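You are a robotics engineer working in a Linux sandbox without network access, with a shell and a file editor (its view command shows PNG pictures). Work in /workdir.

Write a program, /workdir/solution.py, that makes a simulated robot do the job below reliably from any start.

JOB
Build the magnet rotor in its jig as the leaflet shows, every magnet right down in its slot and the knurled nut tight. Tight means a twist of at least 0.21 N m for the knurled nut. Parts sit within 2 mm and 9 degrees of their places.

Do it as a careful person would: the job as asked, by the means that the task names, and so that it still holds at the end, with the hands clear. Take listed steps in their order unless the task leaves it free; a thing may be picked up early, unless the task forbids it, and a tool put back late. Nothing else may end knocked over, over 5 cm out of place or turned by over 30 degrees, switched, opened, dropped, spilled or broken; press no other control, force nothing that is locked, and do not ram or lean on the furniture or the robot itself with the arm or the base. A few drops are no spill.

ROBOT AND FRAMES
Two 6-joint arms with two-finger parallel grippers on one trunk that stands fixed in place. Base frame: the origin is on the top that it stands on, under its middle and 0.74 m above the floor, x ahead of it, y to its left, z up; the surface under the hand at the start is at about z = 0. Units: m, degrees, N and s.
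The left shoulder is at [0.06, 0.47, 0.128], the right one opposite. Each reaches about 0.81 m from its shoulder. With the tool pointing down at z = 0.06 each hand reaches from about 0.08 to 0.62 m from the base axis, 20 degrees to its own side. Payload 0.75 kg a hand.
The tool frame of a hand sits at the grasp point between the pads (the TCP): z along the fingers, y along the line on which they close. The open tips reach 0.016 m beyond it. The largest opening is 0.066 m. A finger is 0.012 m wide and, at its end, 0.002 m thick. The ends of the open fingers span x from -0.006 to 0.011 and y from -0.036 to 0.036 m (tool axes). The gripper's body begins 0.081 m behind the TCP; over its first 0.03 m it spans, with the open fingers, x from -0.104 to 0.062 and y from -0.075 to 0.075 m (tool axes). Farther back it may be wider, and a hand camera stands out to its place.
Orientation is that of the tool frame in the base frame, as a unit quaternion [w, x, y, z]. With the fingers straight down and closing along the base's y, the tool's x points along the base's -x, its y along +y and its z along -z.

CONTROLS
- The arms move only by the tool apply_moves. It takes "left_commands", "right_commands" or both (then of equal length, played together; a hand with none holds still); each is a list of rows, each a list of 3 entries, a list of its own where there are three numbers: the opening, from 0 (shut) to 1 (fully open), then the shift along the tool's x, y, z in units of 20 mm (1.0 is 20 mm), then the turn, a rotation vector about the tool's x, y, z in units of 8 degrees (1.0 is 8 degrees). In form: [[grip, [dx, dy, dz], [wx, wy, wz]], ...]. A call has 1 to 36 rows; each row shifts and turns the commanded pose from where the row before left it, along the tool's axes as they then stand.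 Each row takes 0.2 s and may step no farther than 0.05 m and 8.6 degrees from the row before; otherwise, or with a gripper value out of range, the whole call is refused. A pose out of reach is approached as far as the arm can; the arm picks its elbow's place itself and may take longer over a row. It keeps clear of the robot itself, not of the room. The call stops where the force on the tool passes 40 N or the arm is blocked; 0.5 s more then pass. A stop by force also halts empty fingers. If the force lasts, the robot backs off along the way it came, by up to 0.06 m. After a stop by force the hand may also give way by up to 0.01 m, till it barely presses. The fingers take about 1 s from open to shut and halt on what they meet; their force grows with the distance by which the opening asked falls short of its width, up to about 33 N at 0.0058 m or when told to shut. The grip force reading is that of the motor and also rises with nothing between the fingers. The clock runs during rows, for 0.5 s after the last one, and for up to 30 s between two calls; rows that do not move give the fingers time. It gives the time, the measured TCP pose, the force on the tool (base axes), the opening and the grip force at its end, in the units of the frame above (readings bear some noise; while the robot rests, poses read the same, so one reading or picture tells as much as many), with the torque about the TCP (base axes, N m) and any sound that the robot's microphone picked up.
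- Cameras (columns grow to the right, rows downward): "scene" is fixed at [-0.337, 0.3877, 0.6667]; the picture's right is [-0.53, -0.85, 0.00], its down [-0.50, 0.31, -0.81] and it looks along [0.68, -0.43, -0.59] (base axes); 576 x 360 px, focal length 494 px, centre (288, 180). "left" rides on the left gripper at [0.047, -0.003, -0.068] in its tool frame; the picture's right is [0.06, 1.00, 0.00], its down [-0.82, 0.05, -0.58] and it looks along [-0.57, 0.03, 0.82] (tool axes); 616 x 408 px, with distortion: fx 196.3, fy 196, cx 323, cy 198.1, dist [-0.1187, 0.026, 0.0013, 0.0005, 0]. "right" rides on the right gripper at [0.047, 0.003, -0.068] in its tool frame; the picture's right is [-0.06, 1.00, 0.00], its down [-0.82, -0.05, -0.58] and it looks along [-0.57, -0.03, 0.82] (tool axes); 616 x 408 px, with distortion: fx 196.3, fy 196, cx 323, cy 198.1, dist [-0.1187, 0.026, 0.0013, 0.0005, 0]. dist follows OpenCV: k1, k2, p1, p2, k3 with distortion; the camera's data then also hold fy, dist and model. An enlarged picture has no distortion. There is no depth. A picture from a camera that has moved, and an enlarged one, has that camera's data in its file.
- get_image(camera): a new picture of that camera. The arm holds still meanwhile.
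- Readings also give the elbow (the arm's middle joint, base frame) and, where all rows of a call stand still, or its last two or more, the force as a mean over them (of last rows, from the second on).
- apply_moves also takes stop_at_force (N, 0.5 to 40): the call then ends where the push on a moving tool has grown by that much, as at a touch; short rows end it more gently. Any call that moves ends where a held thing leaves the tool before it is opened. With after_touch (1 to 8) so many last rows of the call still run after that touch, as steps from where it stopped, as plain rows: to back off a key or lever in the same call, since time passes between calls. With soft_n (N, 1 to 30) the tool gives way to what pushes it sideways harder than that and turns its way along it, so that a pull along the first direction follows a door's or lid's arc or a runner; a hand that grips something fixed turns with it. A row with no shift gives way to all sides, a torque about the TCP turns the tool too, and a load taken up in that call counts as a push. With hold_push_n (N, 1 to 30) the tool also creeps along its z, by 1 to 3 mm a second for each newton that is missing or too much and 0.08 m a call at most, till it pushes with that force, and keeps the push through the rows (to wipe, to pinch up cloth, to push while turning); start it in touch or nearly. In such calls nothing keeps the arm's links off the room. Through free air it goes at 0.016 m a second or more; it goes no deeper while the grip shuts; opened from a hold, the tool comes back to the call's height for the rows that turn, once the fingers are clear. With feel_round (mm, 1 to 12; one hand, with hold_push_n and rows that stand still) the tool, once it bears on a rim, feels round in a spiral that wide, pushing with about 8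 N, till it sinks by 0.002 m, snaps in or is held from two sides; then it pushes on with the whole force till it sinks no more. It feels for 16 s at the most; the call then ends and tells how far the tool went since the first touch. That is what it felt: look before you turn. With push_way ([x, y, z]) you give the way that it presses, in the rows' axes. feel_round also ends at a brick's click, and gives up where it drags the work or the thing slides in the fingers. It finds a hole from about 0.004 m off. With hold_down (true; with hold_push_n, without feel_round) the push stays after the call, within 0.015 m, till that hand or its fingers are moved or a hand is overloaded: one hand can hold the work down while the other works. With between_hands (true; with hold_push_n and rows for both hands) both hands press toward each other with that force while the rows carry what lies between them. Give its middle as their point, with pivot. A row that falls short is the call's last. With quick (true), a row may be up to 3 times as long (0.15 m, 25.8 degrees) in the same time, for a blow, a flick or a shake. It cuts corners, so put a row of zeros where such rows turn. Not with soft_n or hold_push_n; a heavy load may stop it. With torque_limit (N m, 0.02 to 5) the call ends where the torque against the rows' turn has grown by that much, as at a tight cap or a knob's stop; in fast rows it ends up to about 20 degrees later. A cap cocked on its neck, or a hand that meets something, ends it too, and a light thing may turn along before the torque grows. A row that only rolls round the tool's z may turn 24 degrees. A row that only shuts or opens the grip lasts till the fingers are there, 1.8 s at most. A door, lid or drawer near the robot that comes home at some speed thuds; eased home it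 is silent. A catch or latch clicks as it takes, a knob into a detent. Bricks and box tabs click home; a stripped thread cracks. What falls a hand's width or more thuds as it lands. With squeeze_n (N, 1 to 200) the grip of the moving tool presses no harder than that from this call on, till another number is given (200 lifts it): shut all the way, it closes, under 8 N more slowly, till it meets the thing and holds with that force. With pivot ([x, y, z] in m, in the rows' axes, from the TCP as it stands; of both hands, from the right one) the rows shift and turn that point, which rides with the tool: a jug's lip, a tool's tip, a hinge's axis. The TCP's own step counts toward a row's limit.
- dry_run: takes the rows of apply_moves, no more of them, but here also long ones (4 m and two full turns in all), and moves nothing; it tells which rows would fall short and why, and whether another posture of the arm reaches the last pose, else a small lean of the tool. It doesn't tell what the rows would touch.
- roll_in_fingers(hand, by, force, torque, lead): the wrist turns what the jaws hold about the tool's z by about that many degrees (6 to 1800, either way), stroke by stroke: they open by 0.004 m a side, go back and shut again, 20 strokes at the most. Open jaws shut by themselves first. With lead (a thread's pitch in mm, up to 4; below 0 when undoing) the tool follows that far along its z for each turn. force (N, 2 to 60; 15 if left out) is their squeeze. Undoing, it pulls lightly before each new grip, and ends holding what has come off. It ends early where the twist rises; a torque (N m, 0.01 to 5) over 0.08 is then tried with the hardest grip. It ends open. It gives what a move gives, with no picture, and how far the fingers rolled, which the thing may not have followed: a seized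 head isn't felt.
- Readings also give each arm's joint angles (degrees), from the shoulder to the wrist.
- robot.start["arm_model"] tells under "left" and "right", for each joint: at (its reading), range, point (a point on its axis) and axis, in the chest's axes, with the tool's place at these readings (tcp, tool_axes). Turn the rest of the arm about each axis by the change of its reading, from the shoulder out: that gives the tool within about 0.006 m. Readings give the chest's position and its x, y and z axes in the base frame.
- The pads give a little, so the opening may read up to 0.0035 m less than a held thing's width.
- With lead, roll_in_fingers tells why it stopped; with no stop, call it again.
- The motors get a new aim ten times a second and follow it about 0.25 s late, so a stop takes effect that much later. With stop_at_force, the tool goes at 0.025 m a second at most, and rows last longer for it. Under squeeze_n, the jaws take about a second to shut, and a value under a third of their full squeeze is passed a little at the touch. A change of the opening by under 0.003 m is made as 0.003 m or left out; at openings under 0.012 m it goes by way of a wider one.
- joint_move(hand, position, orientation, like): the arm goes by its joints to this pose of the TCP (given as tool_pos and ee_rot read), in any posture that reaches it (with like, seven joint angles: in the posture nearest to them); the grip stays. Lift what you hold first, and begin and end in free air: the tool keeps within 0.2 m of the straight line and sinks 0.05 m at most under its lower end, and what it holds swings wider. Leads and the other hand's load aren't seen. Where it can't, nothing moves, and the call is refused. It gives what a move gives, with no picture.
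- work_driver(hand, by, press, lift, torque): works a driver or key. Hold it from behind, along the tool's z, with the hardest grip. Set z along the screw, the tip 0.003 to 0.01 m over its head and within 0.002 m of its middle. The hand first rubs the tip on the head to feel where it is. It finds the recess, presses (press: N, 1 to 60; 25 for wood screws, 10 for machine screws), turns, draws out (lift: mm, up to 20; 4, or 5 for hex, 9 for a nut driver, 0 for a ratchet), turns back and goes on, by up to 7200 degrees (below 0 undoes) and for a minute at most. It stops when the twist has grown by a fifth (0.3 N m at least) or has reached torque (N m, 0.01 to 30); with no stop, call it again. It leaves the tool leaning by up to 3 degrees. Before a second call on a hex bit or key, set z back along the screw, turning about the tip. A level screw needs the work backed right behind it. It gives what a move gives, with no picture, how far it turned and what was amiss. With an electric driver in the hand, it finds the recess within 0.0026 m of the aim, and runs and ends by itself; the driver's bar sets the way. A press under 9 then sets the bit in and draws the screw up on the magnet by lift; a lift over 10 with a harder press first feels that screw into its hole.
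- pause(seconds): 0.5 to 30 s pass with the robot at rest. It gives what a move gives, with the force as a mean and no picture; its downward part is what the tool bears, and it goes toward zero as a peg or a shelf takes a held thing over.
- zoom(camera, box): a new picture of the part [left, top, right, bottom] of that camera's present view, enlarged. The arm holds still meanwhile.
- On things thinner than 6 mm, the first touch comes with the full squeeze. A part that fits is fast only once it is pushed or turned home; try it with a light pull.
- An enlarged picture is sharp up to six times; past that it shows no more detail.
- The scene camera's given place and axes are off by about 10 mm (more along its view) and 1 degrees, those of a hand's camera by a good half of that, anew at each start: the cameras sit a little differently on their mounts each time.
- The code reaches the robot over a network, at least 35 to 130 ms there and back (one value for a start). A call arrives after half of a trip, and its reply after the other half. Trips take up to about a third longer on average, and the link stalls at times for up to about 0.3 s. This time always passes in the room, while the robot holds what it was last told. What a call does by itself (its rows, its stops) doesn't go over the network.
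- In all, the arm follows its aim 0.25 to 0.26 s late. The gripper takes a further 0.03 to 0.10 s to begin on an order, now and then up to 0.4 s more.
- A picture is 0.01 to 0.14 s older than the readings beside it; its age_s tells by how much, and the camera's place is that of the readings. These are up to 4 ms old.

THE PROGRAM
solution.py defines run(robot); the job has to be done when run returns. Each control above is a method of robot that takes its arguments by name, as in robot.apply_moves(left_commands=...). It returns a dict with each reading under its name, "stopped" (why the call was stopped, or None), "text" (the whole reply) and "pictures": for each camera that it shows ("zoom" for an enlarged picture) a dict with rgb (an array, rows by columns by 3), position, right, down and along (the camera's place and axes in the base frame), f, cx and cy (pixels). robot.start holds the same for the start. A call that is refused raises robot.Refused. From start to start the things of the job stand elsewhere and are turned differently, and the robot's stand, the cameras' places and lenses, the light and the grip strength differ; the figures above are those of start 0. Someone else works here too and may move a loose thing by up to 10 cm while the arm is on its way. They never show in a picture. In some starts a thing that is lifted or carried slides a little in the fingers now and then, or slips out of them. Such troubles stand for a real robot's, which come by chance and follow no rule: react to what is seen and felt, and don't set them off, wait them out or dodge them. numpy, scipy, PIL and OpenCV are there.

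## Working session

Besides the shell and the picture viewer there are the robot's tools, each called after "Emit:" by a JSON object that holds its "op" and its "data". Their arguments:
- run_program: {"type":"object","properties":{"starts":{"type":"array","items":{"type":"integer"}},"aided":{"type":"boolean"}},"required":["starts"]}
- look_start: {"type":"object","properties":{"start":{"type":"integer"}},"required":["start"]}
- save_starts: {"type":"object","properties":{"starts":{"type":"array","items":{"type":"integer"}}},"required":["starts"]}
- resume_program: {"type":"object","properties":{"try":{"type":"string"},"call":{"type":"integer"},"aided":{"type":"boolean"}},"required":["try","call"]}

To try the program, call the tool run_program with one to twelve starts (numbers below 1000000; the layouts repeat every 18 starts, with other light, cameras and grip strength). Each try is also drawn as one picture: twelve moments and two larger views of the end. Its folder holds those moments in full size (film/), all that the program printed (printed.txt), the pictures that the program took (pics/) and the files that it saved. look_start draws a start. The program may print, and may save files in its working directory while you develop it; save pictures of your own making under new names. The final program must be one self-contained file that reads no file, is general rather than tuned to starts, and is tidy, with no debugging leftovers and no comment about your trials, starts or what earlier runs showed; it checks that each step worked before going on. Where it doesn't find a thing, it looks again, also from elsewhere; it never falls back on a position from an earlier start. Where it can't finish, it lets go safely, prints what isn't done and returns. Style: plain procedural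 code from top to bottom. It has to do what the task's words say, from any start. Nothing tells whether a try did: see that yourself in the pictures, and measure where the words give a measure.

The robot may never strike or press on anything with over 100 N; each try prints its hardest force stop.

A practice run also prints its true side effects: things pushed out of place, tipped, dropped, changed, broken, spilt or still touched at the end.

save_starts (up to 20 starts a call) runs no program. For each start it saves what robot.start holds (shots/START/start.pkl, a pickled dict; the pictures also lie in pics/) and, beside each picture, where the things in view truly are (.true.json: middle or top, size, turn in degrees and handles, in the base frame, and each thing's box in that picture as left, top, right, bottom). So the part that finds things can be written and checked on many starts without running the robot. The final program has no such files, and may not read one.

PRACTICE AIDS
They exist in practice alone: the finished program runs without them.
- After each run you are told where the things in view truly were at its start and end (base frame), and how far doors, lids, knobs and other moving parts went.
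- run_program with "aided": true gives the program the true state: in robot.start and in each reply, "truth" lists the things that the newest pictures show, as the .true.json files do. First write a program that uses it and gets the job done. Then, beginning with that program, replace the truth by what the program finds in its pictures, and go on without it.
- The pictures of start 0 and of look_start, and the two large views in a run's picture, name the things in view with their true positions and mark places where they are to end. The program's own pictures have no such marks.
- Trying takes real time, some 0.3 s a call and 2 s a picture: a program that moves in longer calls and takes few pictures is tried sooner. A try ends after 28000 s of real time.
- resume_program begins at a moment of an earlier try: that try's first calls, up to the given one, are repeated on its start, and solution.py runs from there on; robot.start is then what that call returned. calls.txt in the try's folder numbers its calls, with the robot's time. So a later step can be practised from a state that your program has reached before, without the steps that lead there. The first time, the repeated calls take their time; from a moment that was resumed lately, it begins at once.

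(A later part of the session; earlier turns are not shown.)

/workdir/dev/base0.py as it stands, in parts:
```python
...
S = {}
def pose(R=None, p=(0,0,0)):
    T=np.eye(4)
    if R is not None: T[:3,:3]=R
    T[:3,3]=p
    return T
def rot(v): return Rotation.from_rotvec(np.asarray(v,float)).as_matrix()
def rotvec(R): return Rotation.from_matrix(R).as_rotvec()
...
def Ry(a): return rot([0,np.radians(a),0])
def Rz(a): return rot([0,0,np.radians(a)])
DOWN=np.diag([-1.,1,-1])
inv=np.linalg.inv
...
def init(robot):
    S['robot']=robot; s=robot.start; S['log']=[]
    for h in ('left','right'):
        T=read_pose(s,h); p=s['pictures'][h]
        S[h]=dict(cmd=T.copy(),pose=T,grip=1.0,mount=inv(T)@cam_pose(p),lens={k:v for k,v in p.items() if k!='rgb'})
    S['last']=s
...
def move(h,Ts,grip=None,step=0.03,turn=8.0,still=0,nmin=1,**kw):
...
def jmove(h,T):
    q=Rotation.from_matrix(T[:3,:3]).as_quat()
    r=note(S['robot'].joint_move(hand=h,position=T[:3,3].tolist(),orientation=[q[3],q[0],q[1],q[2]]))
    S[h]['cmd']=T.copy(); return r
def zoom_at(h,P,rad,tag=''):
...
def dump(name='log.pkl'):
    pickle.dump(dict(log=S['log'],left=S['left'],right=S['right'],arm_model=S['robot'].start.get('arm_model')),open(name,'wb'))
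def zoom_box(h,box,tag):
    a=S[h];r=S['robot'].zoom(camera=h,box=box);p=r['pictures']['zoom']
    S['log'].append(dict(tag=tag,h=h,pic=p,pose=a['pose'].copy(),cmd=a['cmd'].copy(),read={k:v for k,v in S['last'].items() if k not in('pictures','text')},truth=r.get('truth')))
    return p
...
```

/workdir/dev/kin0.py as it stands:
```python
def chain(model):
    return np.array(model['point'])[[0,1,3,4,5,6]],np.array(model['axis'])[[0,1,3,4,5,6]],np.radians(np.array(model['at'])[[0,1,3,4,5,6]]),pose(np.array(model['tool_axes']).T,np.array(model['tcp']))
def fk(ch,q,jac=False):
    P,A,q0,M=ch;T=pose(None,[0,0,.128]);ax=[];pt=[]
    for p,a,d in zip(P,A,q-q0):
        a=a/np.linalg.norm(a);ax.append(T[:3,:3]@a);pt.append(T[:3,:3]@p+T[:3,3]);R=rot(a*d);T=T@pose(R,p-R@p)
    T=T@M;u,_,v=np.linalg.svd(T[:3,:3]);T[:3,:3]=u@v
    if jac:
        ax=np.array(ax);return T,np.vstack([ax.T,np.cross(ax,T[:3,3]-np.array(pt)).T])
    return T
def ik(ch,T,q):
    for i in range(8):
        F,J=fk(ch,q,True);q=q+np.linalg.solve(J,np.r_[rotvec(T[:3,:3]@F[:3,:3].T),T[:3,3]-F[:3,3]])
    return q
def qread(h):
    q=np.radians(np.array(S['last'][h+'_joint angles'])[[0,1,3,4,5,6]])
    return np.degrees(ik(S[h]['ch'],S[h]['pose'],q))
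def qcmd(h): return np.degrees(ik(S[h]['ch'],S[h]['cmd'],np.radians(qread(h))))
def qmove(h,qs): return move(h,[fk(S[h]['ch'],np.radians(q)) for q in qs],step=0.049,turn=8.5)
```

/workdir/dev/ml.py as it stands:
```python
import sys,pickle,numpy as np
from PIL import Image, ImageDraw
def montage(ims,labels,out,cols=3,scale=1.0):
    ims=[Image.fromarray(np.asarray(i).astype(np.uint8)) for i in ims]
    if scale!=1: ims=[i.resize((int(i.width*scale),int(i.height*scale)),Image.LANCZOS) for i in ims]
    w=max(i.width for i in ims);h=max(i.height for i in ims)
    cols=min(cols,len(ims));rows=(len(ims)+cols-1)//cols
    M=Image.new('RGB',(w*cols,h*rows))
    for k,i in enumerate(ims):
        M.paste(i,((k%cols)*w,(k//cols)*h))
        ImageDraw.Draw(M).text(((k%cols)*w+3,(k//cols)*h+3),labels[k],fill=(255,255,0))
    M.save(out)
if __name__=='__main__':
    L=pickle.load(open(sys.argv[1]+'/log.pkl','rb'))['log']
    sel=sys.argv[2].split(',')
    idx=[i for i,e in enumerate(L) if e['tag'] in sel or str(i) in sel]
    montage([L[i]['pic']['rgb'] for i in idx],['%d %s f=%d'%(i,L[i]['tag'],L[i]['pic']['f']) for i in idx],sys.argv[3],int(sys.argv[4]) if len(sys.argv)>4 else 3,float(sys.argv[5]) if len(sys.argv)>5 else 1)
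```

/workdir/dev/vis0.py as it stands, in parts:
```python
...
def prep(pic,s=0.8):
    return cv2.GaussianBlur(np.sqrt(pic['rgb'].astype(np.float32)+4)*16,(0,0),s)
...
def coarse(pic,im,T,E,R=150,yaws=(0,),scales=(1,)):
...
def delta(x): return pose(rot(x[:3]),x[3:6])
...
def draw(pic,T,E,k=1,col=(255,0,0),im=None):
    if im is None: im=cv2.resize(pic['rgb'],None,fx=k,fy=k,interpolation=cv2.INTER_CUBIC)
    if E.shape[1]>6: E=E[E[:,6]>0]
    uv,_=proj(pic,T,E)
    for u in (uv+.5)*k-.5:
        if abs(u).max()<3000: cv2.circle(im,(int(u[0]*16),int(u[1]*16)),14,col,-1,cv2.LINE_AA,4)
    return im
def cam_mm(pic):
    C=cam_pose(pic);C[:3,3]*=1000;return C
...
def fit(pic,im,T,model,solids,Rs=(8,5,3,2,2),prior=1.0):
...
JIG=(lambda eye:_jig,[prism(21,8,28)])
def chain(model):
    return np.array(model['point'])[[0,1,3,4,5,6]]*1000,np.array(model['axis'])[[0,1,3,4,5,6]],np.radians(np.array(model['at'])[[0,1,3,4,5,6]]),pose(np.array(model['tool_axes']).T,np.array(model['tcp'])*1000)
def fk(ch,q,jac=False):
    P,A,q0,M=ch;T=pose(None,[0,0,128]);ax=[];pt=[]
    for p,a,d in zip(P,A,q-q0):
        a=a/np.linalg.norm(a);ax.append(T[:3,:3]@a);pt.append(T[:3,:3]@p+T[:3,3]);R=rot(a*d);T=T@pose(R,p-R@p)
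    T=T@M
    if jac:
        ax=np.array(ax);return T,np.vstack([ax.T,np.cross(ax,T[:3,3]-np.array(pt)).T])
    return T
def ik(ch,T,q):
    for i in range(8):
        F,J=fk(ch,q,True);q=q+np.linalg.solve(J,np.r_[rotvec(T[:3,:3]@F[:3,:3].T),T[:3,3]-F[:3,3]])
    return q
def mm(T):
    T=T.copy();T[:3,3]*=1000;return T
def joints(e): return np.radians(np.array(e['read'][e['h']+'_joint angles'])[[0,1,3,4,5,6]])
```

```bash
cd /workdir; cat > dev/exp6.py <<'E'
def run(robot):
    init(robot)
    pl=[t for t in robot.start['truth'] if 'plate' in t['name']] if isinstance(robot.start['truth'],list) else None
    p=min(pl,key=lambda t:t['centre'][1])['centre'];J=np.array([p[0]-.06,p[1]-.171,0.02]);print(J)
    jmove('right',pose(DOWN,[0.15,-0.36,0.2]))
    jmove('left',pose(DOWN,[0.15,0.36,0.2]))
    rs=np.random.RandomState(1)
    for h,sg in (('left',1),('right',-1)):
        jmove(h,pose(Rz(90*sg)@DOWN,[0.2,0.5*sg-0.15*sg,0.14]))
        for g in (1,0.5,0.15):
            move(h,S[h]['cmd'],grip=g,still=5)
            zoom_box(h,[190,120,460,300],'fing')
            for s in ((-1,1) if g>0.2 else (0,)):
                P=(S[h]['pose']@[0,s*g*0.033,0.004,1])[:3];zoom_at(h,P,0.022,'tip')
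        move(h,S[h]['cmd'],grip=1,still=3)
        jmove(h,pose(DOWN,J+[0,0,.14]))
        for i,yaw in enumerate(np.r_[np.linspace(0,110,8),np.linspace(110,-190,20),np.linspace(-190,0,8)]):
            R=rot(np.r_[rs.uniform(-.25,.25,2),0])@Rz(yaw*sg)@Ry(rs.uniform(0,20))@DOWN
            d=rs.uniform(.03,.14) if i%3 else .0
            P=J+[0,0,.1+d]+np.r_[rs.uniform(-.04,.04,2),0]-R[:,2]*[1,1,0]*(d+.06)+R[:,0]*[1,1,0]*(d+.05)*.4
            r=move(h,pose(R,P),still=2);S['log'].append(dict(tag='J',J=J,pic=None));zoom_at(h,J,0.06,'cal')
        jmove(h,pose(DOWN,[0.15,0.36*sg,0.2]))
    dump()
E
cat dev/base0.py dev/kin0.py dev/exp6.py > solution.py; python3 - <<'E'
import json
for s in range(18):
    t=json.load(open([f for f in __import__('glob').glob('shots/%d/pics/*scene*.true.json'%s)][0]))['things']
    print(s,[(x['name'][:5],x['centre'][:2],x['yaw'],x['tilt']) for x in t if x['name'] in('rotor shaft','slotted rotor core','knurled nut','leaflet')],[x['centre'][:2] for x in t if 'plate' in x['name']][:2])
E
```

```text
0 [('rotor', [0.216, -0.08], -101.0, 0), ('slott', [0.436, 0.269], -115.0, 0), ('knurl', [0.266, 0.314], 48.0, 180), ('leafl', [0.552, -0.047], -74.0, 0)] [[0.35, 0.309], [0.35, 0.221]]
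1 [('rotor', [0.304, 0.038], -134.0, 0), ('slott', [0.29, 0.423], 171.0, 0), ('knurl', [0.148, 0.067], -131.0, 0), ('leafl', [0.482, 0.055], -102.0, 0)] [[0.3, 0.309], [0.3, 0.221]]
2 [('rotor', [0.226, 0.438], -162.0, 0), ('slott', [0.406, 0.368], 47.0, 0), ('knurl', [0.244, 0.183], -175.0, 0), ('leafl', [0.526, 0.037], -84.0, 0)] [[0.3, 0.359], [0.3, 0.271]]
3 [('rotor', [0.422, 0.081], 126.0, 0), ('slott', [0.069, 0.273], 5.0, 0), ('knurl', [0.228, 0.188], -144.0, 0), ('leafl', [0.607, 0.118], -92.0, 0)] [[0.35, 0.359], [0.35, 0.271]]
4 [('rotor', [0.331, 0.246], 83.0, 0), ('slott', [0.042, 0.286], 149.0, 0), ('knurl', [0.137, 0.079], -42.0, 35), ('leafl', [0.515, 0.069], -93.0, 0)] [[0.25, 0.309], [0.25, 0.221]]
5 [('rotor', [0.321, 0.47], 71.0, 0), ('slott', [0.058, 0.252], 37.0, 0), ('knurl', [0.17, 0.118], -36.0, 0), ('leafl', [0.555, 0.022], -91.0, 0)] [[0.35, 0.309], [0.35, 0.221]]
6 [('rotor', [0.358, 0.019], -21.0, 0), ('slott', [0.242, 0.447], -65.0, 0), ('knurl', [0.211, 0.156], 130.0, 90), ('leafl', [0.607, -0.035], -94.0, 0)] [[0.35, 0.309], [0.35, 0.221]]
7 [('rotor', [0.33, 0.121], 23.0, 0), ('slott', [0.356, 0.425], 98.0, 0), ('knurl', [0.257, 0.206], 89.0, 23), ('leafl', [0.497, 0.045], -87.0, 0)] [[0.3, 0.309], [0.3, 0.221]]
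8 [('rotor', [0.365, -0.015], -88.0, 0), ('slott', [0.168, 0.063], 110.0, 0), ('knurl', [0.267, 0.338], 112.0, 180), ('leafl', [0.606, -0.039], -85.0, 0)] [[0.35, 0.309], [0.35, 0.221]]
9 [('rotor', [0.126, -0.036], 27.0, 0), ('slott', [0.266, 0.421], 22.0, 0), ('knurl', [0.213, 0.133], -127.0, 0), ('leafl', [0.507, 0.138], -89.0, 0)] [[0.35, 0.309], [0.35, 0.221]]
10 [('rotor', [0.375, 0.001], 45.0, 0), ('slott', [0.117, 0.088], 94.0, 0), ('knurl', [0.261, 0.124], -69.0, 180), ('leafl', [0.561, 0.049], -87.0, 0)] [[0.35, 0.309], [0.35, 0.221]]
11 [('rotor', [0.255, 0.348], -105.0, 0), ('slott', [0.15, 0.34], 79.0, 0), ('knurl', [0.176, 0.106], 111.0, 0), ('leafl', [0.599, -0.077], -83.0, 0)] [[0.35, 0.309], [0.35, 0.221]]
12 [('rotor', [0.143, 0.366], 66.0, 0), ('slott', [0.36, 0.009], 51.0, 0), ('knurl', [0.174, 0.109], 18.0, 180), ('leafl', [0.541, 0.079], -86.0, 0)] [[0.3, 0.309], [0.3, 0.221]]
13 [('rotor', [0.364, 0.124], 0.0, 0), ('slott', [0.142, 0.34], -144.0, 0), ('knurl', [0.203, 0.115], -24.0, 0), ('leafl', [0.547, 0.04], -85.0, 0)] [[0.35, 0.309], [0.35, 0.221]]
14 [('rotor', [0.368, 0.128], 144.0, 0), ('slott', [0.195, 0.466], 56.0, 0), ('knurl', [0.161, 0.114], 109.0, 0), ('leafl', [0.582, 0.075], -95.0, 0)] [[0.35, 0.309], [0.35, 0.221]]
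15 [('rotor', [0.053, 0.072], -52.0, 0), ('slott', [0.205, 0.483], 97.0, 0), ('knurl', [0.063, 0.151], 106.0, 0), ('leafl', [0.472, 0.18], -94.0, 0)] [[0.25, 0.359], [0.25, 0.271]]
16 [('rotor', [0.382, 0.041], 90.0, 0), ('slott', [0.305, 0.475], 176.0, 0), ('knurl', [0.18, 0.261], -170.0, 0), ('leafl', [0.556, 0.12], -93.0, 0)] [[0.35, 0.309], [0.35, 0.221]]
17 [('rotor', [0.184, 0.376], -107.0, 0), ('slott', [0.353, 0.47], -151.0, 0), ('knurl', [0.177, 0.286], 159.0, 0)] [[0.35, 0.309], [0.35, 0.221]]
```

Emit:
{"op": "run_program", "data": {"starts": [0,1,2], "aided": true}}

```text
start 0: the program crashed; ended at 101 s after 103 calls; force stops 0; side effects: none; picture: runs/009_start0/film.png
truly, at the start (base frame, m): rotor shaft middle [0.216, -0.08, 0.042], turned -101.0 degrees; brass end plate middle [0.35, 0.309, 0.018], turned -90.0 degrees; brass end plate middle [0.35, 0.221, 0.018], turned -90.0 degrees; slotted rotor core middle [0.436, 0.269, 0.015], turned -115.0 degrees; wide magnet middle [0.343, -0.109, 0.019], turned -90.0 degrees; wide magnet middle [0.343, -0.153, 0.019], turned -90.0 degrees; wide magnet middle [0.343, -0.197, 0.019], turned -90.0 degrees; wide magnet middle [0.343, -0.241, 0.019], turned -90.0 degrees; narrow magnet middle [0.283, -0.109, 0.019], turned -90.0 degrees; narrow magnet middle [0.283, -0.153, 0.019], turned -90.0 degrees; narrow magnet middle [0.283, -0.197, 0.019], turned -90.0 degrees; narrow magnet middle [0.283, -0.241, 0.019], turned -90.0 degrees; knurled nut middle [0.266, 0.314, 0.008], turned 48.0 degrees; leaflet middle [0.552, -0.047, 0.133], turned -74.0 degrees
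truly, at the end (base frame, m): rotor shaft middle [0.216, -0.08, 0.042], turned -101.0 degrees; brass end plate middle [0.35, 0.309, 0.018], turned -90.0 degrees; brass end plate middle [0.35, 0.221, 0.018], turned -90.0 degrees; slotted rotor core middle [0.436, 0.269, 0.015], turned -115.0 degrees; wide magnet middle [0.343, -0.109, 0.019], turned -90.0 degrees; wide magnet middle [0.343, -0.153, 0.019], turned -90.0 degrees; wide magnet middle [0.343, -0.197, 0.019], turned -90.0 degrees; wide magnet middle [0.343, -0.241, 0.019], turned -90.0 degrees; narrow magnet middle [0.283, -0.109, 0.019], turned -90.0 degrees; narrow magnet middle [0.283, -0.153, 0.019], turned -90.0 degrees; narrow magnet middle [0.283, -0.197, 0.019], turned -90.0 degrees; narrow magnet middle [0.283, -0.241, 0.019], turned -90.0 degrees; knurled nut middle [0.266, 0.314, 0.008], turned 48.0 degrees
[0.29 0.05 0.02]
Traceback (most recent call last):
  File "solution.py", line 113, in run
    jmove(h,pose(DOWN,J+[0,0,.14]))
    ~~~~~^^^^^^^^^^^^^^^^^^^^^^^^^^
  File "solution.py", line 56, in jmove
    r=note(S['robot'].joint_move(hand=h,position=T[:3,3].tolist(),orientation=[q[3],q[0],q[1],q[2]]))
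           ~~~~~~~~~~~~~~~~~~~~~^^^^^^^^^^^^^^^^^^^^^^^^^^^^^^^^^^^^^^^^^^^^^^^^^^^^^^^^^^^^^^^^^^^^
Refused: it found no way there; nothing moved

start 1: the program ran to its end; ended at 182 s after 176 calls; force stops 2, the hardest at 43 N; side effects: none; picture: runs/009_start1/film.png
truly, at the start (base frame, m): rotor shaft middle [0.304, 0.038, 0.042], turned -134.0 degrees; brass end plate middle [0.3, 0.309, 0.018], turned -90.0 degrees; brass end plate middle [0.3, 0.221, 0.018], turned -90.0 degrees; slotted rotor core middle [0.29, 0.423, 0.015], turned 171.0 degrees; wide magnet middle [0.293, -0.109, 0.019], turned -90.0 degrees; wide magnet middle [0.293, -0.153, 0.019], turned -90.0 degrees; wide magnet middle [0.293, -0.197, 0.019], turned -90.0 degrees; wide magnet middle [0.293, -0.241, 0.019], turned -90.0 degrees; narrow magnet middle [0.233, -0.109, 0.019], turned -90.0 degrees; narrow magnet middle [0.233, -0.153, 0.019], turned -90.0 degrees; narrow magnet middle [0.233, -0.197, 0.019], turned -90.0 degrees; narrow magnet middle [0.233, -0.241, 0.019], turned -90.0 degrees; knurled nut middle [0.148, 0.067, 0.008], turned -131.0 degrees; leaflet middle [0.482, 0.055, 0.133], turned -102.0 degrees
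truly, at the end (base frame, m): rotor shaft middle [0.304, 0.038, 0.042], turned -134.0 degrees; brass end plate middle [0.3, 0.309, 0.018], turned -90.0 degrees; brass end plate middle [0.3, 0.221, 0.018], turned -90.0 degrees; slotted rotor core middle [0.29, 0.423, 0.015], turned 171.0 degrees; wide magnet middle [0.293, -0.109, 0.019], turned -90.0 degrees; wide magnet middle [0.293, -0.153, 0.019], turned -90.0 degrees; wide magnet middle [0.293, -0.197, 0.019], turned -90.0 degrees; wide magnet middle [0.293, -0.241, 0.019], turned -90.0 degrees; narrow magnet middle [0.233, -0.109, 0.019], turned -90.0 degrees; narrow magnet middle [0.233, -0.153, 0.019], turned -90.0 degrees; narrow magnet middle [0.233, -0.197, 0.019], turned -90.0 degrees; narrow magnet middle [0.233, -0.241, 0.019], turned -90.0 degrees; knurled nut middle [0.139, 0.078, 0.008], turned -128.0 degrees
[0.24 0.05 0.02]
STOPPED stopped in row 6 (right hand): the force on the tool passed its limit at 41 N (the readings are from after the stop); the commanded pose is now the measured one
STOPPED stopped in row 6 (right hand): the force on the tool passed its limit at 43 N (the readings are from after the stop); the commanded pose is now the measured one

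start 2: the program crashed; ended at 94 s after 103 calls; force stops 0; side effects: none; picture: runs/009_start2/film.png
truly, at the start (base frame, m): rotor shaft middle [0.226, 0.438, 0.042], turned -162.0 degrees; brass end plate middle [0.3, 0.359, 0.018], turned -90.0 degrees; brass end plate middle [0.3, 0.271, 0.018], turned -90.0 degrees; slotted rotor core middle [0.406, 0.368, 0.015], turned 47.0 degrees; wide magnet middle [0.293, -0.059, 0.019], turned -90.0 degrees; wide magnet middle [0.293, -0.103, 0.019], turned -90.0 degrees; wide magnet middle [0.293, -0.147, 0.019], turned -90.0 degrees; wide magnet middle [0.293, -0.191, 0.019], turned -90.0 degrees; narrow magnet middle [0.233, -0.059, 0.019], turned -90.0 degrees; narrow magnet middle [0.233, -0.103, 0.019], turned -90.0 degrees; narrow magnet middle [0.233, -0.147, 0.019], turned -90.0 degrees; narrow magnet middle [0.233, -0.191, 0.019], turned -90.0 degrees; knurled nut middle [0.244, 0.183, 0.008], turned -175.0 degrees; leaflet middle [0.526, 0.037, 0.133], turned -84.0 degrees
truly, at the end (base frame, m): rotor shaft middle [0.226, 0.438, 0.042], turned -162.0 degrees; brass end plate middle [0.3, 0.359, 0.018], turned -90.0 degrees; brass end plate middle [0.3, 0.271, 0.018], turned -90.0 degrees; slotted rotor core middle [0.406, 0.368, 0.015], turned 47.0 degrees; wide magnet middle [0.293, -0.059, 0.019], turned -90.0 degrees; wide magnet middle [0.293, -0.103, 0.019], turned -90.0 degrees; wide magnet middle [0.293, -0.147, 0.019], turned -90.0 degrees; wide magnet middle [0.293, -0.191, 0.019], turned -90.0 degrees; narrow magnet middle [0.233, -0.059, 0.019], turned -90.0 degrees; narrow magnet middle [0.233, -0.103, 0.019], turned -90.0 degrees; narrow magnet middle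 [0.233, -0.147, 0.019], turned -90.0 degrees; narrow magnet middle [0.233, -0.191, 0.019], turned -90.0 degrees; knurled nut middle [0.244, 0.183, 0.008], turned -175.0 degrees
[0.24 0.1  0.02]
Traceback (most recent call last):
  File "solution.py", line 113, in run
    jmove(h,pose(DOWN,J+[0,0,.14]))
    ~~~~~^^^^^^^^^^^^^^^^^^^^^^^^^^
  File "solution.py", line 56, in jmove
    r=note(S['robot'].joint_move(hand=h,position=T[:3,3].tolist(),orientation=[q[3],q[0],q[1],q[2]]))
           ~~~~~~~~~~~~~~~~~~~~~^^^^^^^^^^^^^^^^^^^^^^^^^^^^^^^^^^^^^^^^^^^^^^^^^^^^^^^^^^^^^^^^^^^^
Refused: it found no way there; nothing moved
```

View /workdir/runs/009_start1/film.png

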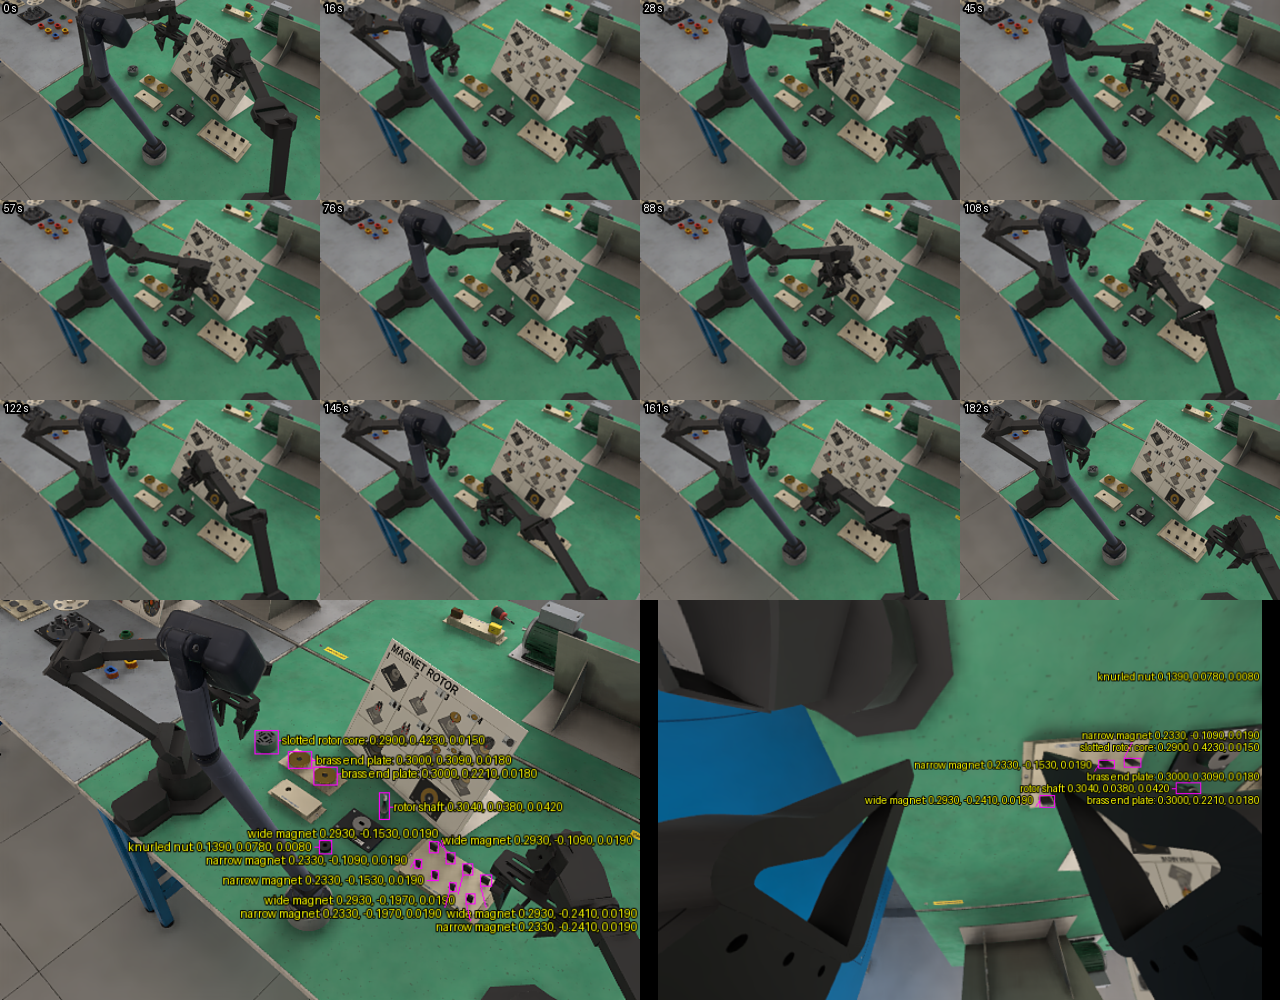

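```bash
cd /workdir; ls runs/009_start1 runs/009_start0; sed -n 100,180p runs/009_start1/calls.txt | cut -c1-150 | head -40; python3 - <<'E'
import pickle,numpy as np
np.set_printoptions(linewidth=200,suppress=True,precision=1)
L=pickle.load(open('runs/009_start1/log.pkl','rb'))['log']
for e in L:
    if e['tag']=='cal' and e['h']=='right': print(e['cmd'][:3,3]*1000,(e['pose']-e['cmd'])[:3,3]*1000,e['read']['right_joint angles'],e['read']['right_ft_force'])
E
```

```text
runs/009_start0:
calls.txt
film
film.png
pics
printed.txt
solution.py

runs/009_start1:
calls.txt
film
film.png
log.pkl
pics
printed.txt
solution.py
100 102.7 s zoom
101 102.9 s zoom
102 105.1 s apply_moves
103 108.0 s joint_move
104 108.9 s apply_moves
105 109.0 s zoom
106 111.1 s apply_moves
107 111.3 s zoom
108 113.2 s apply_moves
109 113.3 s zoom
110 115.6 s apply_moves
111 115.8 s zoom
112 117.8 s apply_moves
113 118.0 s zoom
114 120.0 s apply_moves
115 120.1 s zoom
116 122.2 s apply_moves
117 122.4 s zoom
118 123.6 s apply_moves
119 123.8 s zoom
120 125.1 s apply_moves
121 125.3 s zoom
122 127.1 s apply_moves
123 127.2 s zoom
124 128.9 s apply_moves
125 129.0 s zoom
126 130.9 s apply_moves
127 131.0 s zoom
128 132.7 s apply_moves
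129 132.9 s zoom
130 134.3 s apply_moves
131 134.4 s zoom
132 136.1 s apply_moves
133 136.2 s zoom
134 138.2 s apply_moves
135 138.4 s zoom
136 140.3 s apply_moves
137 140.4 s zoom
138 142.5 s apply_moves
139 142.7 s zoom
[236.5  87.5 120. ] [  0.8 -28.8  22.2] [70.5, 54.3, 0.0, 19.0, 2.7, 109.1, 71.3] [-5.3, -13.3, -2.8]
[202.7  -2.9 169.1] [ -3.  -28.3   2.4] [66.2, 12.1, 0.0, 87.1, 15.3, 69.4, 74.1] [4.0, 11.5, 1.6]
[150.5  26.6 241. ] [-13.4 -34.5   5.8] [82.3, 13.7, 0.0, 69.4, -4.1, 84.9, 111.5] [-1.4, -11.1, -7.1]
[214.4  92.3 120. ] [  0.2 -27.5  19.8] [75.8, 35.2, 0.0, 55.5, -5.4, 79.3, 121.5] [-0.3, -2.4, 0.2]
[268.8  57.6 249.6] [-14.8 -29.3   0.4] [62.2, 32.8, 0.0, 39.8, 18.0, 97.2, 128.6] [-1.7, -1.9, -6.4]
[177.5  63.3 215.9] [ -9.6 -26.9  -3. ] [81.3, 18.2, 0.0, 71.0, -9.2, 71.3, 159.0] [2.9, 13.1, 4.2]
[281.8  71.5 120. ] [  1.  -29.   28.3] [65.7, 41.3, 0.0, 42.5, 2.4, 91.1, 159.3] [-8.1, -16.5, -6.1]
[252.4  92.4 155.9] [  6.8 -34.8  15.8] [69.7, 45.5, 0.0, 30.0, -1.2, 99.3, 175.2] [-6.2, -17.9, -5.9]
[244.1  31.2 191.4] [ 14.2   3.7 -22.4] [70.5, 25.2, 0.0, 67.9, -5.6, 69.2, 175.1] [4.8, 14.1, 3.0]
[225.7  53.  120. ] [  2.6 -20.6  -6.8] [67.5, 35.1, 0.0, 60.6, 10.7, 81.8, 158.4] [-5.7, -13.1, -3.5]
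[297.5  30.4 226.8] [-16.7   9.4 -49.6] [60.6, 54.0, 0.0, 14.0, 18.3, 112.0, 151.6] [-1.4, -0.7, 2.2]
[214.1  51.4 195.2] [-17.8   3.3 -66.7] [73.8, 51.9, 0.0, 26.7, 4.7, 108.5, 140.4] [2.2, 7.4, 1.1]
[252.8  21.2 120. ] [-24.  -18.9 -60.8] [64.8, 37.6, 0.0, 67.3, 14.2, 81.5, 112.7] [5.1, 13.8, 0.0]
[242.5  78.9 246.8] [ -11.6  -31.6 -115.2] [67.4, 58.2, 0.0, 14.5, 13.1, 115.4, 114.9] [-2.5, -6.4, -1.1]
[235.9  76.2 208. ] [ -18.   -40.2 -115.9] [68.8, 62.9, 0.0, 13.9, 12.0, 119.7, 100.5] [-2.6, -5.3, 1.2]
[242.8  39.9 120. ] [-28.8 -38.5 -78.6] [64.4, 37.1, 0.0, 72.8, 19.7, 76.6, 69.0] [11.0, 24.5, 20.9]
[235.8  26.1 158.8] [ -33.   -47.6 -103.4] [73.5, 41.7, 0.0, 61.5, -2.8, 95.9, 67.6] [-3.8, -13.7, -1.0]
[226.9  12.1 212.6] [ -30.9  -32.1 -118.8] [63.9, 38.4, 0.0, 62.9, 22.6, 98.2, 42.5] [4.5, 8.7, -2.1]
[211.5  82.8 120. ] [-24.  -50.8 -96.4] [74.8, 68.5, 0.0, 17.2, 2.8, 118.7, 38.3] [2.0, -5.0, 16.8]
[210.9  13.9 171.2] [ -33.3  -38.4 -112.9] [76.1, 28.5, 0.0, 82.2, -2.0, 73.9, 23.2] [3.3, 12.9, -0.7]
[229.7  41.5 195.7] [ -33.8  -44.5 -111.9] [74.7, 59.2, 0.0, 26.0, -2.9, 125.1, 7.5] [-4.3, -13.1, -0.5]
[213.6  62.6 120. ] [-26.9 -50.3 -91.5] [75.1, 59.3, 0.0, 35.1, 0.6, 112.1, -4.0] [0.3, -5.6, 27.1]
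[251.4  -4.8 232.7] [ -40.2  -43.5 -119.8] [68.1, 26.3, 0.0, 75.5, 4.8, 87.5, -30.5] [5.2, 11.8, 0.7]
[251.3 -13.3 246. ] [ -41.6  -42.4 -118.7] [76.7, 19.9, 0.0, 83.5, -14.9, 80.5, -34.1] [3.2, 11.0, 1.1]
[284.    5.3 120. ] [ -48.6  -60.1 -101.1] [66.4, 30.0, 0.0, 87.8, 1.7, 66.9, -63.7] [-3.7, -5.7, 14.1]
[247.8  47.2 238. ] [ -31.2  -48.3 -113.7] [72.7, 33.4, 0.0, 61.1, -3.0, 91.2, -72.6] [-1.7, -5.2, -1.0]
[252.7  49.9 219.6] [ -29.9  -49.  -129.5] [74.5, 31.4, 0.0, 71.3, -9.1, 78.2, -84.7] [4.5, 14.4, 1.2]
[231.4  22.9 120. ] [-34.2 -46.1 -94.1] [76.8, 30.2, 0.0, 86.5, -10.0, 65.0, -94.5] [5.9, 5.9, 16.9]
[286.2  20.2 220. ] [ -38.6  -55.  -125.2] [72.5, 20.1, 0.0, 90.0, -15.9, 61.8, -96.6] [3.1, 10.3, -0.4]
[215.5  62.1 152.9] [ -30.8  -48.4 -110. ] [81.1, 39.3, 0.0, 67.7, -14.3, 80.9, -66.3] [-2.0, -13.8, -1.0]
[183.8  25.4  39.7] [0. 0. 0.] [81.0, 59.3, 0.0, 33.1, -14.0, 111.1, -54.0] [2.9, 17.7, 0.8]
[221.   30.7 258.9] [ -25.9   -4.4 -151.1] [79.4, 60.9, 0.0, 16.0, -14.5, 123.5, -53.5] [-2.0, -9.7, -0.5]
[210.6  26.3  53.7] [0. 0. 0.] [73.8, 59.2, 0.0, 28.8, -2.1, 112.3, -27.7] [-5.0, -15.6, -2.9]
[230.2  53.1 120. ] [  0.3  -0.3 -14.3] [72.8, 35.8, 0.0, 60.5, -2.6, 75.6, 18.4] [5.1, 16.1, 1.0]
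[271.3  70.8 209.5] [-24.9 -11.8 -47.8] [69.8, 53.5, 0.0, 16.5, 2.3, 109.3, 26.4] [0.9, 2.9, 1.2]
[197.7  79.  254.2] [-29.7 -40.9 -87.2] [78.4, 41.6, 0.0, 38.2, -1.0, 105.8, 63.3] [0.1, -1.1, -4.6]
```

```bash
cd /workdir
cat > dev/an6.py <<'E'
from vis0 import *
import sys
np.set_printoptions(linewidth=200,suppress=True,formatter={'float':'{:7.2f}'.format})
D=pickle.load(open(sys.argv[1]+'/log.pkl','rb'));L=D['log']
J=[e for e in L if e['tag']=='J'][0]['J']*1000
W=pose(Rz(-90),[J[0],J[1],0]);out=[];ims=[]
for h in('left','right'):
  ch=chain(D['arm_model'][h]);M=mm(D[h]['mount'])
  for i,e in enumerate(L):
    if e['tag']!='cal' or e['h']!=h:continue
    p=e['pic'];im=prep(p);best=None
    T=coarse(p,im,inv(cam_mm(p))@W,JIG[0](0),scales=(.88,.92,.96,1,1.04),yaws=(-6,-3,0,3,6),R=150)
    T,r=fit(p,im,T,*JIG,Rs=(12,10,8,5,3,2,2))
    q=ik(ch,cam_mm(p)@inv(M),joints(e));qc=ik(ch,mm(e['cmd']),q)
    print(h,i,'%.2f'%r,(W@inv(T)@inv(M))[:3,3]-(cam_mm(p)@inv(M))[:3,3])
    out.append(dict(h=h,T=T,r=r,q=q,qc=qc,i=i));ims.append(draw(p,T,JIG[0](0)))
pickle.dump((out,W),open(sys.argv[1]+'/fits.pkl','wb'))
from ml import montage
montage(ims,[str(o['i']) for o in out],'../m1.png',9,.3)
E
cd dev; python3 an6.py ../runs/009_start1
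```

```text
left 9 0.06 [   4.23    8.21   -5.84]
left 11 0.07 [   5.88    6.59   -8.65]
left 13 0.06 [   4.42    6.58   -6.14]
left 15 0.06 [   7.14    8.21   -9.20]
left 17 0.05 [   4.83    3.40   -4.05]
left 19 0.43 [   4.21    5.73    0.35]
left 21 0.08 [   9.73    6.85   -7.97]
left 23 0.48 [   6.31    5.64    2.04]
left 25 0.08 [   7.93    6.34   -4.96]
left 27 0.08 [  10.33    8.99   -8.38]
left 29 0.08 [  10.29    7.97   -9.13]
left 31 0.07 [   8.59    8.69   -7.08]
left 33 0.08 [   4.84    6.36   -3.48]
left 35 0.06 [   8.20    9.59   -6.54]
left 37 0.05 [   5.45   10.19   -3.15]
left 39 0.06 [   2.78    9.04   -2.56]
left 41 0.06 [   1.89    6.54   -2.55]
left 43 0.09 [   6.53   12.58   -5.80]
left 45 0.06 [   6.45   13.37   -2.72]
left 47 0.04 [   5.88   13.97   -0.08]
left 49 0.06 [   8.59   14.54   -6.05]
left 51 0.11 [  12.44   14.48  -10.87]
left 53 0.08 [  10.26   14.95   -5.70]
left 55 0.09 [   7.12   12.64   -5.53]
left 57 0.06 [  11.96   17.01   -6.69]
left 59 0.05 [  14.52   13.33  -11.12]
left 61 0.09 [   8.54   10.45   -7.46]
left 63 0.06 [  18.48   13.82  -10.06]
left 65 0.11 [   9.13   10.55   -6.07]
left 67 0.42 [   9.63   11.08   -4.54]
left 69 0.33 [   6.32   12.18   -2.99]
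left 71 0.08 [   6.38   13.27   -6.43]
left 73 0.07 [   4.23    9.03   -7.16]
left 75 0.06 [   5.25   12.95   -3.16]
left 77 0.05 [   5.81   12.08   -2.12]
left 79 0.08 [   2.21    8.04    0.28]
right 89 0.05 [   3.77    4.51    3.46]
right 91 0.11 [   4.14    3.51    4.28]
right 93 0.08 [   0.42    3.66    2.59]
right 95 0.07 [   1.43    2.74    2.17]
right 97 0.06 [   2.82    3.22    5.29]
right 99 0.06 [   0.04    2.63    1.89]
right 101 0.06 [   1.36    3.86    2.71]
right 103 0.05 [   0.68    4.29    2.46]
right 105 0.05 [   0.38    3.50    2.70]
right 107 0.06 [   2.07    4.22    3.47]
right 109 0.07 [   3.55    4.93    6.03]
right 111 0.08 [   1.86    4.24    2.40]
right 113 0.07 [   3.43    4.37    3.39]
right 115 0.05 [   3.99    4.94    4.00]
right 117 0.07 [   4.45    5.96    2.40]
right 119 0.11 [   5.38    4.54    3.54]
right 121 0.16 [   1.93    4.51    0.42]
right 123 0.13 [   5.26    5.77    2.44]
right 125 0.13 [   3.88    5.59    0.00]
right 127 0.16 [   2.04    5.07    2.16]
right 129 0.08 [   3.87    5.95   -1.20]
right 131 0.59 [  -1.50    2.37   10.17]
right 133 0.07 [   2.60    7.04    2.29]
right 135 0.08 [  -0.01    5.94    0.09]
right 137 0.16 [   2.75    6.17    2.51]
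right 139 0.40 [  -0.40    8.03    4.94]
right 141 0.08 [   0.21    5.96    0.76]
right 143 0.14 [   0.05    5.47    0.84]
right 145 0.15 [  -0.87    5.17    1.11]
right 147 0.10 [  -0.15    5.46   -0.68]
right 149 0.10 [   1.72    5.99   -0.76]
right 151 0.06 [   2.75    7.71   -1.97]
right 153 0.08 [   3.40    6.59   -0.67]
right 155 0.07 [   3.49    4.66    2.84]
right 157 0.05 [   4.35    5.90    4.59]
right 159 0.08 [   2.86    4.84    1.87]
```

View /workdir/m1.png

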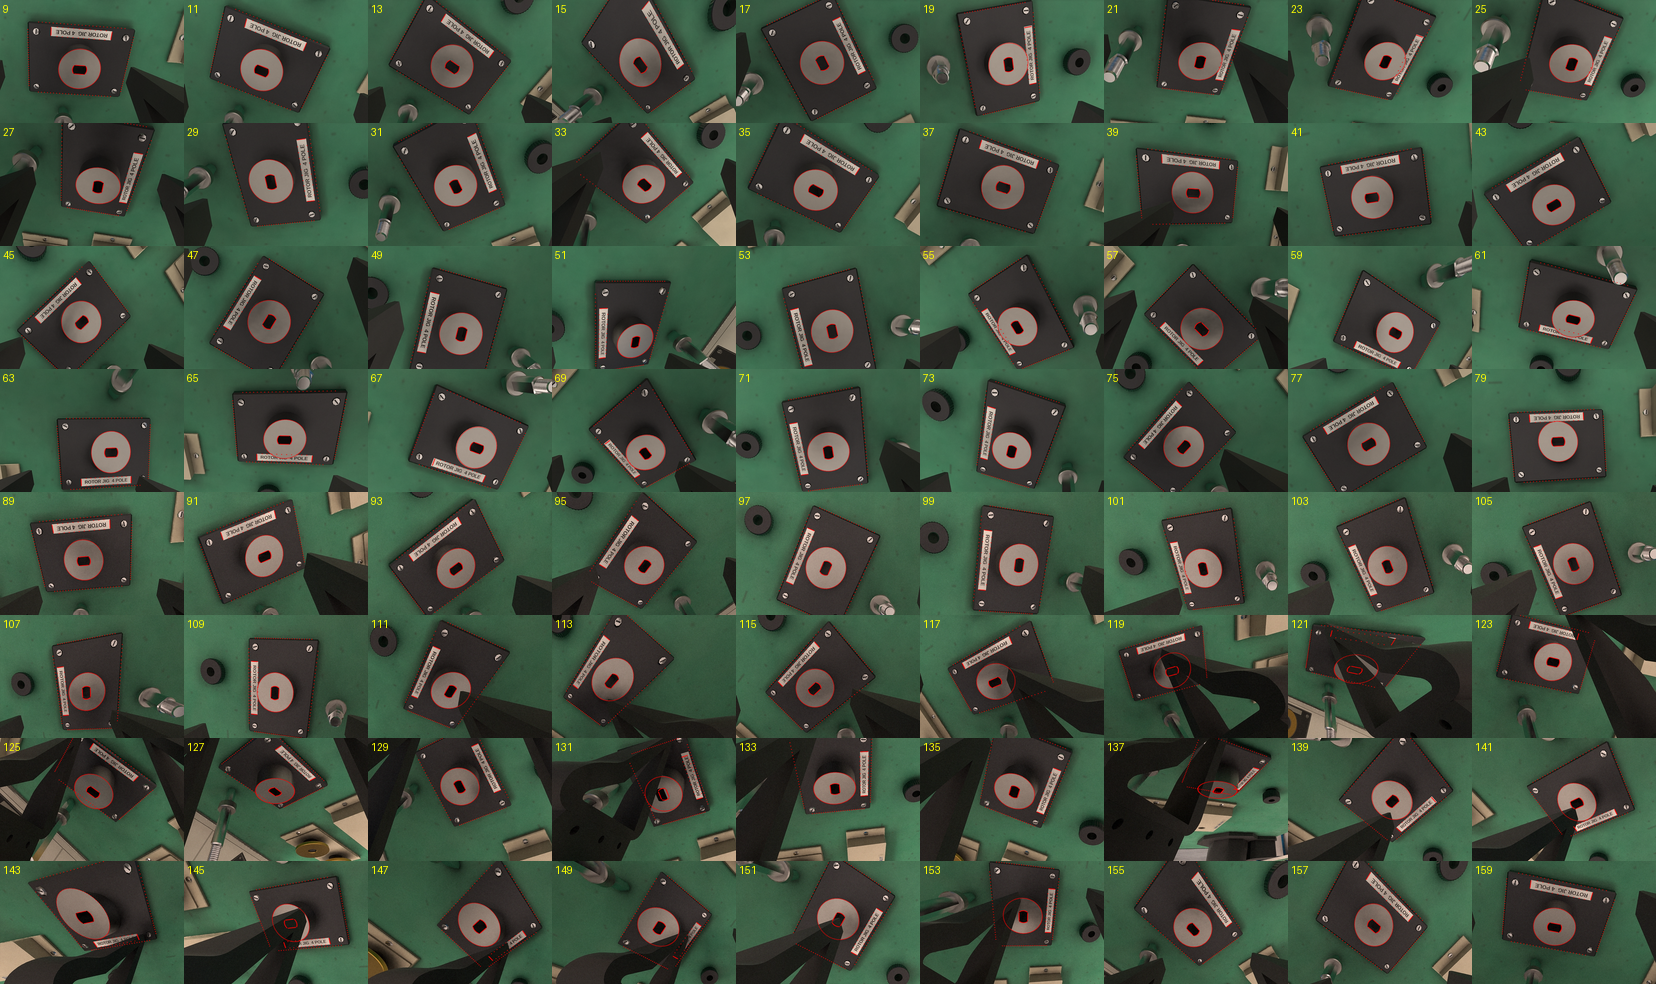

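```bash
cd /workdir; cat > dev/an6b.py <<'E'
from vis0 import *
import sys
np.set_printoptions(linewidth=200,suppress=True,formatter={'float':'{:7.2f}'.format})
D=pickle.load(open(sys.argv[1]+'/log.pkl','rb'));out,W=pickle.load(open(sys.argv[1]+'/fits.pkl','rb'))
def grav(ch,q):
    T,J=fk(ch,q,True);P,A,q0,M=ch
    # torque by a mass at the hand and one at the elbow
    c=T[:3,3]-T[:3,2]*120;Jc=J[3:]+np.cross(J[:3].T,c-T[:3,3]).T
    return -Jc[2]/300
for h in('left','right'):
  ch=chain(D['arm_model'][h]);M=mm(D[h]['mount']);O=[o for o in out if o['h']==h and o['r']<.115]
  for o in O:o['g']=grav(ch,o['q']);o['s']=np.tanh((o['qc']-o['q'])*57.3*10)
  for mode in('d','dw','dwg','dwgk','dwgb','dwgbk'):
    def res(x,split=False):
        r=[]
        for o in O:
            q=o['q']+x[:6]
            if 'g' in mode:q=q+x[18:24]*o['g']
            if 'b' in mode:q=q+x[24:30]*o['s']
            if 'k' in mode:q=q+x[30:36]*(o['q']-O[0]['q'])
            Wj=W@delta(x[12:18]) if 'w' in mode else W
            E=inv(Wj)@fk(ch,q)@M@delta(x[6:12])@o['T']
            r.append(np.r_[rotvec(E[:3,:3])*57.3,E[:3,3]])
        r=np.array(r)
        if split:return r
        return np.r_[(r/[.15,.15,.1,.2,.2,.2]).ravel(),x[:6]*10,x[6:9]*50,x[9:12]/5,x[12:15]*2000,x[15:18]*[.5,.5,.5],x[18:]*30]
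    s=least_squares(res,np.zeros(36),loss='soft_l1',x_scale='jac');x=s.x
    print(h,mode,len(O),'rms',res(x,True).std(0));print('  d',x[:6]*57.3,'mount',x[6:9]*57.3,x[9:12],'W',x[12:15]*57.3,x[15:18]);print('  g',x[18:24]*57.3,'b',x[24:30]*57.3,'k',x[30:]*100)
E
cd dev; python3 an6b.py ../runs/009_start1
```

```text
left d 32 rms [   0.29    0.22    0.07    0.96    0.89    0.57]
  d [  -2.27   -0.03   -0.01    2.25    1.89   -1.80] mount [   0.15    0.58    0.56] [  -1.09   -6.41    4.97] W [   0.00    0.00    0.00] [   0.00    0.00    0.00]
  g [   0.00    0.00    0.00    0.00    0.00    0.00] b [   0.00    0.00    0.00    0.00    0.00    0.00] k [   0.00    0.00    0.00    0.00    0.00    0.00]
left dw 32 rms [   0.08    0.09    0.03    0.38    0.16    0.21]
  d [  -0.66   -0.34    0.56    2.51    1.80   -0.32] mount [   0.16    0.33    0.31] [  -1.16   -6.47    5.29] W [  -0.02   -0.00    0.00] [   2.87  -14.11   -0.42]
  g [   0.00    0.00    0.00    0.00    0.00    0.00] b [   0.00    0.00    0.00    0.00    0.00    0.00] k [   0.00    0.00    0.00    0.00    0.00    0.00]
left dwg 32 rms [   0.08    0.08    0.03    0.34    0.16    0.20]
  d [  -0.67   -0.11    0.85    2.50    1.82   -0.33] mount [   0.15    0.33    0.31] [  -1.15   -6.44    5.22] W [  -0.01   -0.00    0.00] [   3.03  -13.83   -0.44]
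  g [  -0.00   -0.12   -0.37   -0.20    0.41    0.00] b [   0.00    0.00    0.00    0.00    0.00    0.00] k [   0.00    0.00    0.00    0.00    0.00    0.00]
left dwgk 32 rms [   0.08    0.07    0.03    0.34    0.14    0.20]
  d [  -0.66    0.16    0.58    2.48    1.81   -0.32] mount [   0.15    0.33    0.31] [  -1.16   -6.20    4.80] W [  -0.01   -0.00    0.00] [   3.73  -13.62   -0.55]
  g [  -0.00   -0.18   -0.26   -0.91    0.02    0.00] b [  -0.00   -0.00    0.00    0.00    0.00    0.00] k [  -0.34   -0.10   -0.05   -0.29   -0.09   -0.01]
left dwgb 32 rms [   0.08    0.08    0.03    0.34    0.15    0.20]
  d [  -0.66   -0.11    0.90    2.48    1.83   -0.33] mount [   0.15    0.33    0.31] [  -1.14   -6.44    5.21] W [  -0.01   -0.00    0.00] [   3.01  -13.85   -0.39]
  g [   0.00   -0.12   -0.42   -0.14    0.45    0.00] b [   0.00   -0.00    0.01    0.01   -0.00   -0.01] k [   0.00    0.00    0.00    0.00    0.00    0.00]
left dwgbk 32 rms [   0.08    0.07    0.04    0.33    0.13    0.20]
  d [  -0.66    0.22    0.64    2.46    1.81   -0.32] mount [   0.15    0.34    0.31] [  -1.14   -6.17    4.73] W [  -0.01   -0.00    0.00] [   3.66  -13.59   -0.41]
  g [   0.00   -0.23   -0.31   -0.87    0.03    0.00] b [   0.00   -0.00    0.01    0.01    0.00    0.00] k [  -0.34   -0.06   -0.07   -0.29   -0.11   -0.01]
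right d 27 rms [   0.09    0.11    0.08    0.55    0.35    0.56]
  d [  -0.86   -0.22    0.45    2.24   -2.03    0.50] mount [  -0.25   -0.01    0.07] [  -1.06    1.73   -1.50] W [   0.00    0.00    0.00] [   0.00    0.00    0.00]
  g [   0.00    0.00    0.00    0.00    0.00    0.00] b [   0.00    0.00    0.00    0.00    0.00    0.00] k [   0.00    0.00    0.00    0.00    0.00    0.00]
right dw 27 rms [   0.10    0.10    0.08    0.50    0.34    0.53]
  d [  -0.71   -0.28    0.56    2.26   -2.03    0.63] mount [  -0.24    0.03    0.11] [  -1.09    1.75   -1.37] W [  -0.02    0.01   -0.00] [   0.06   -1.51   -0.10]
  g [   0.00    0.00    0.00    0.00    0.00    0.00] b [   0.00    0.00    0.00    0.00    0.00    0.00] k [   0.00    0.00    0.00    0.00    0.00    0.00]
right dwg 27 rms [   0.09    0.11    0.08    0.48    0.33    0.53]
  d [  -0.71   -0.57    0.23    2.25   -2.03    0.63] mount [  -0.21    0.02    0.10] [  -1.06    1.39   -0.62] W [  -0.02    0.01   -0.00] [   0.24   -1.59   -0.77]
  g [  -0.00    0.14    0.40    0.75   -0.04   -0.01] b [   0.00    0.00    0.00    0.00    0.00    0.00] k [   0.00    0.00    0.00    0.00    0.00    0.00]
right dwgk 27 rms [   0.08    0.08    0.07    0.48    0.28    0.52]
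  d [  -0.73   -0.50   -0.25    2.25   -1.94    0.63] mount [  -0.21    0.00    0.09] [  -1.02    1.58   -0.85] W [  -0.03    0.01   -0.00] [  -0.26   -1.36   -0.46]
  g [  -0.00    0.19    0.52   -0.83   -0.97   -0.00] b [   0.00    0.00    0.00    0.00   -0.00    0.00] k [  -0.12   -0.04    0.12   -0.68   -0.33   -0.01]
right dwgb 27 rms [   0.10    0.09    0.07    0.42    0.31    0.51]
  d [  -0.71   -0.55    0.14    2.23   -2.03    0.63] mount [  -0.23    0.03    0.11] [  -1.06    1.36   -0.32] W [  -0.01    0.00   -0.00] [   0.23   -1.39   -1.09]
  g [   0.00    0.14    0.45    0.75   -0.20   -0.01] b [   0.01   -0.01   -0.02    0.04    0.03    0.02] k [   0.00    0.00    0.00    0.00    0.00    0.00]
right dwgbk 27 rms [   0.09    0.08    0.06    0.41    0.27    0.51]
  d [  -0.72   -0.31   -0.48    2.24   -1.99    0.64] mount [  -0.24    0.01    0.10] [  -1.03    1.58   -0.67] W [  -0.01    0.01   -0.00] [  -0.38   -1.21   -0.93]
  g [   0.00    0.12    0.72   -0.18   -1.39   -0.00] b [   0.01   -0.00   -0.00    0.03    0.04    0.03] k [  -0.17    0.03    0.12   -0.37   -0.35   -0.02]
```

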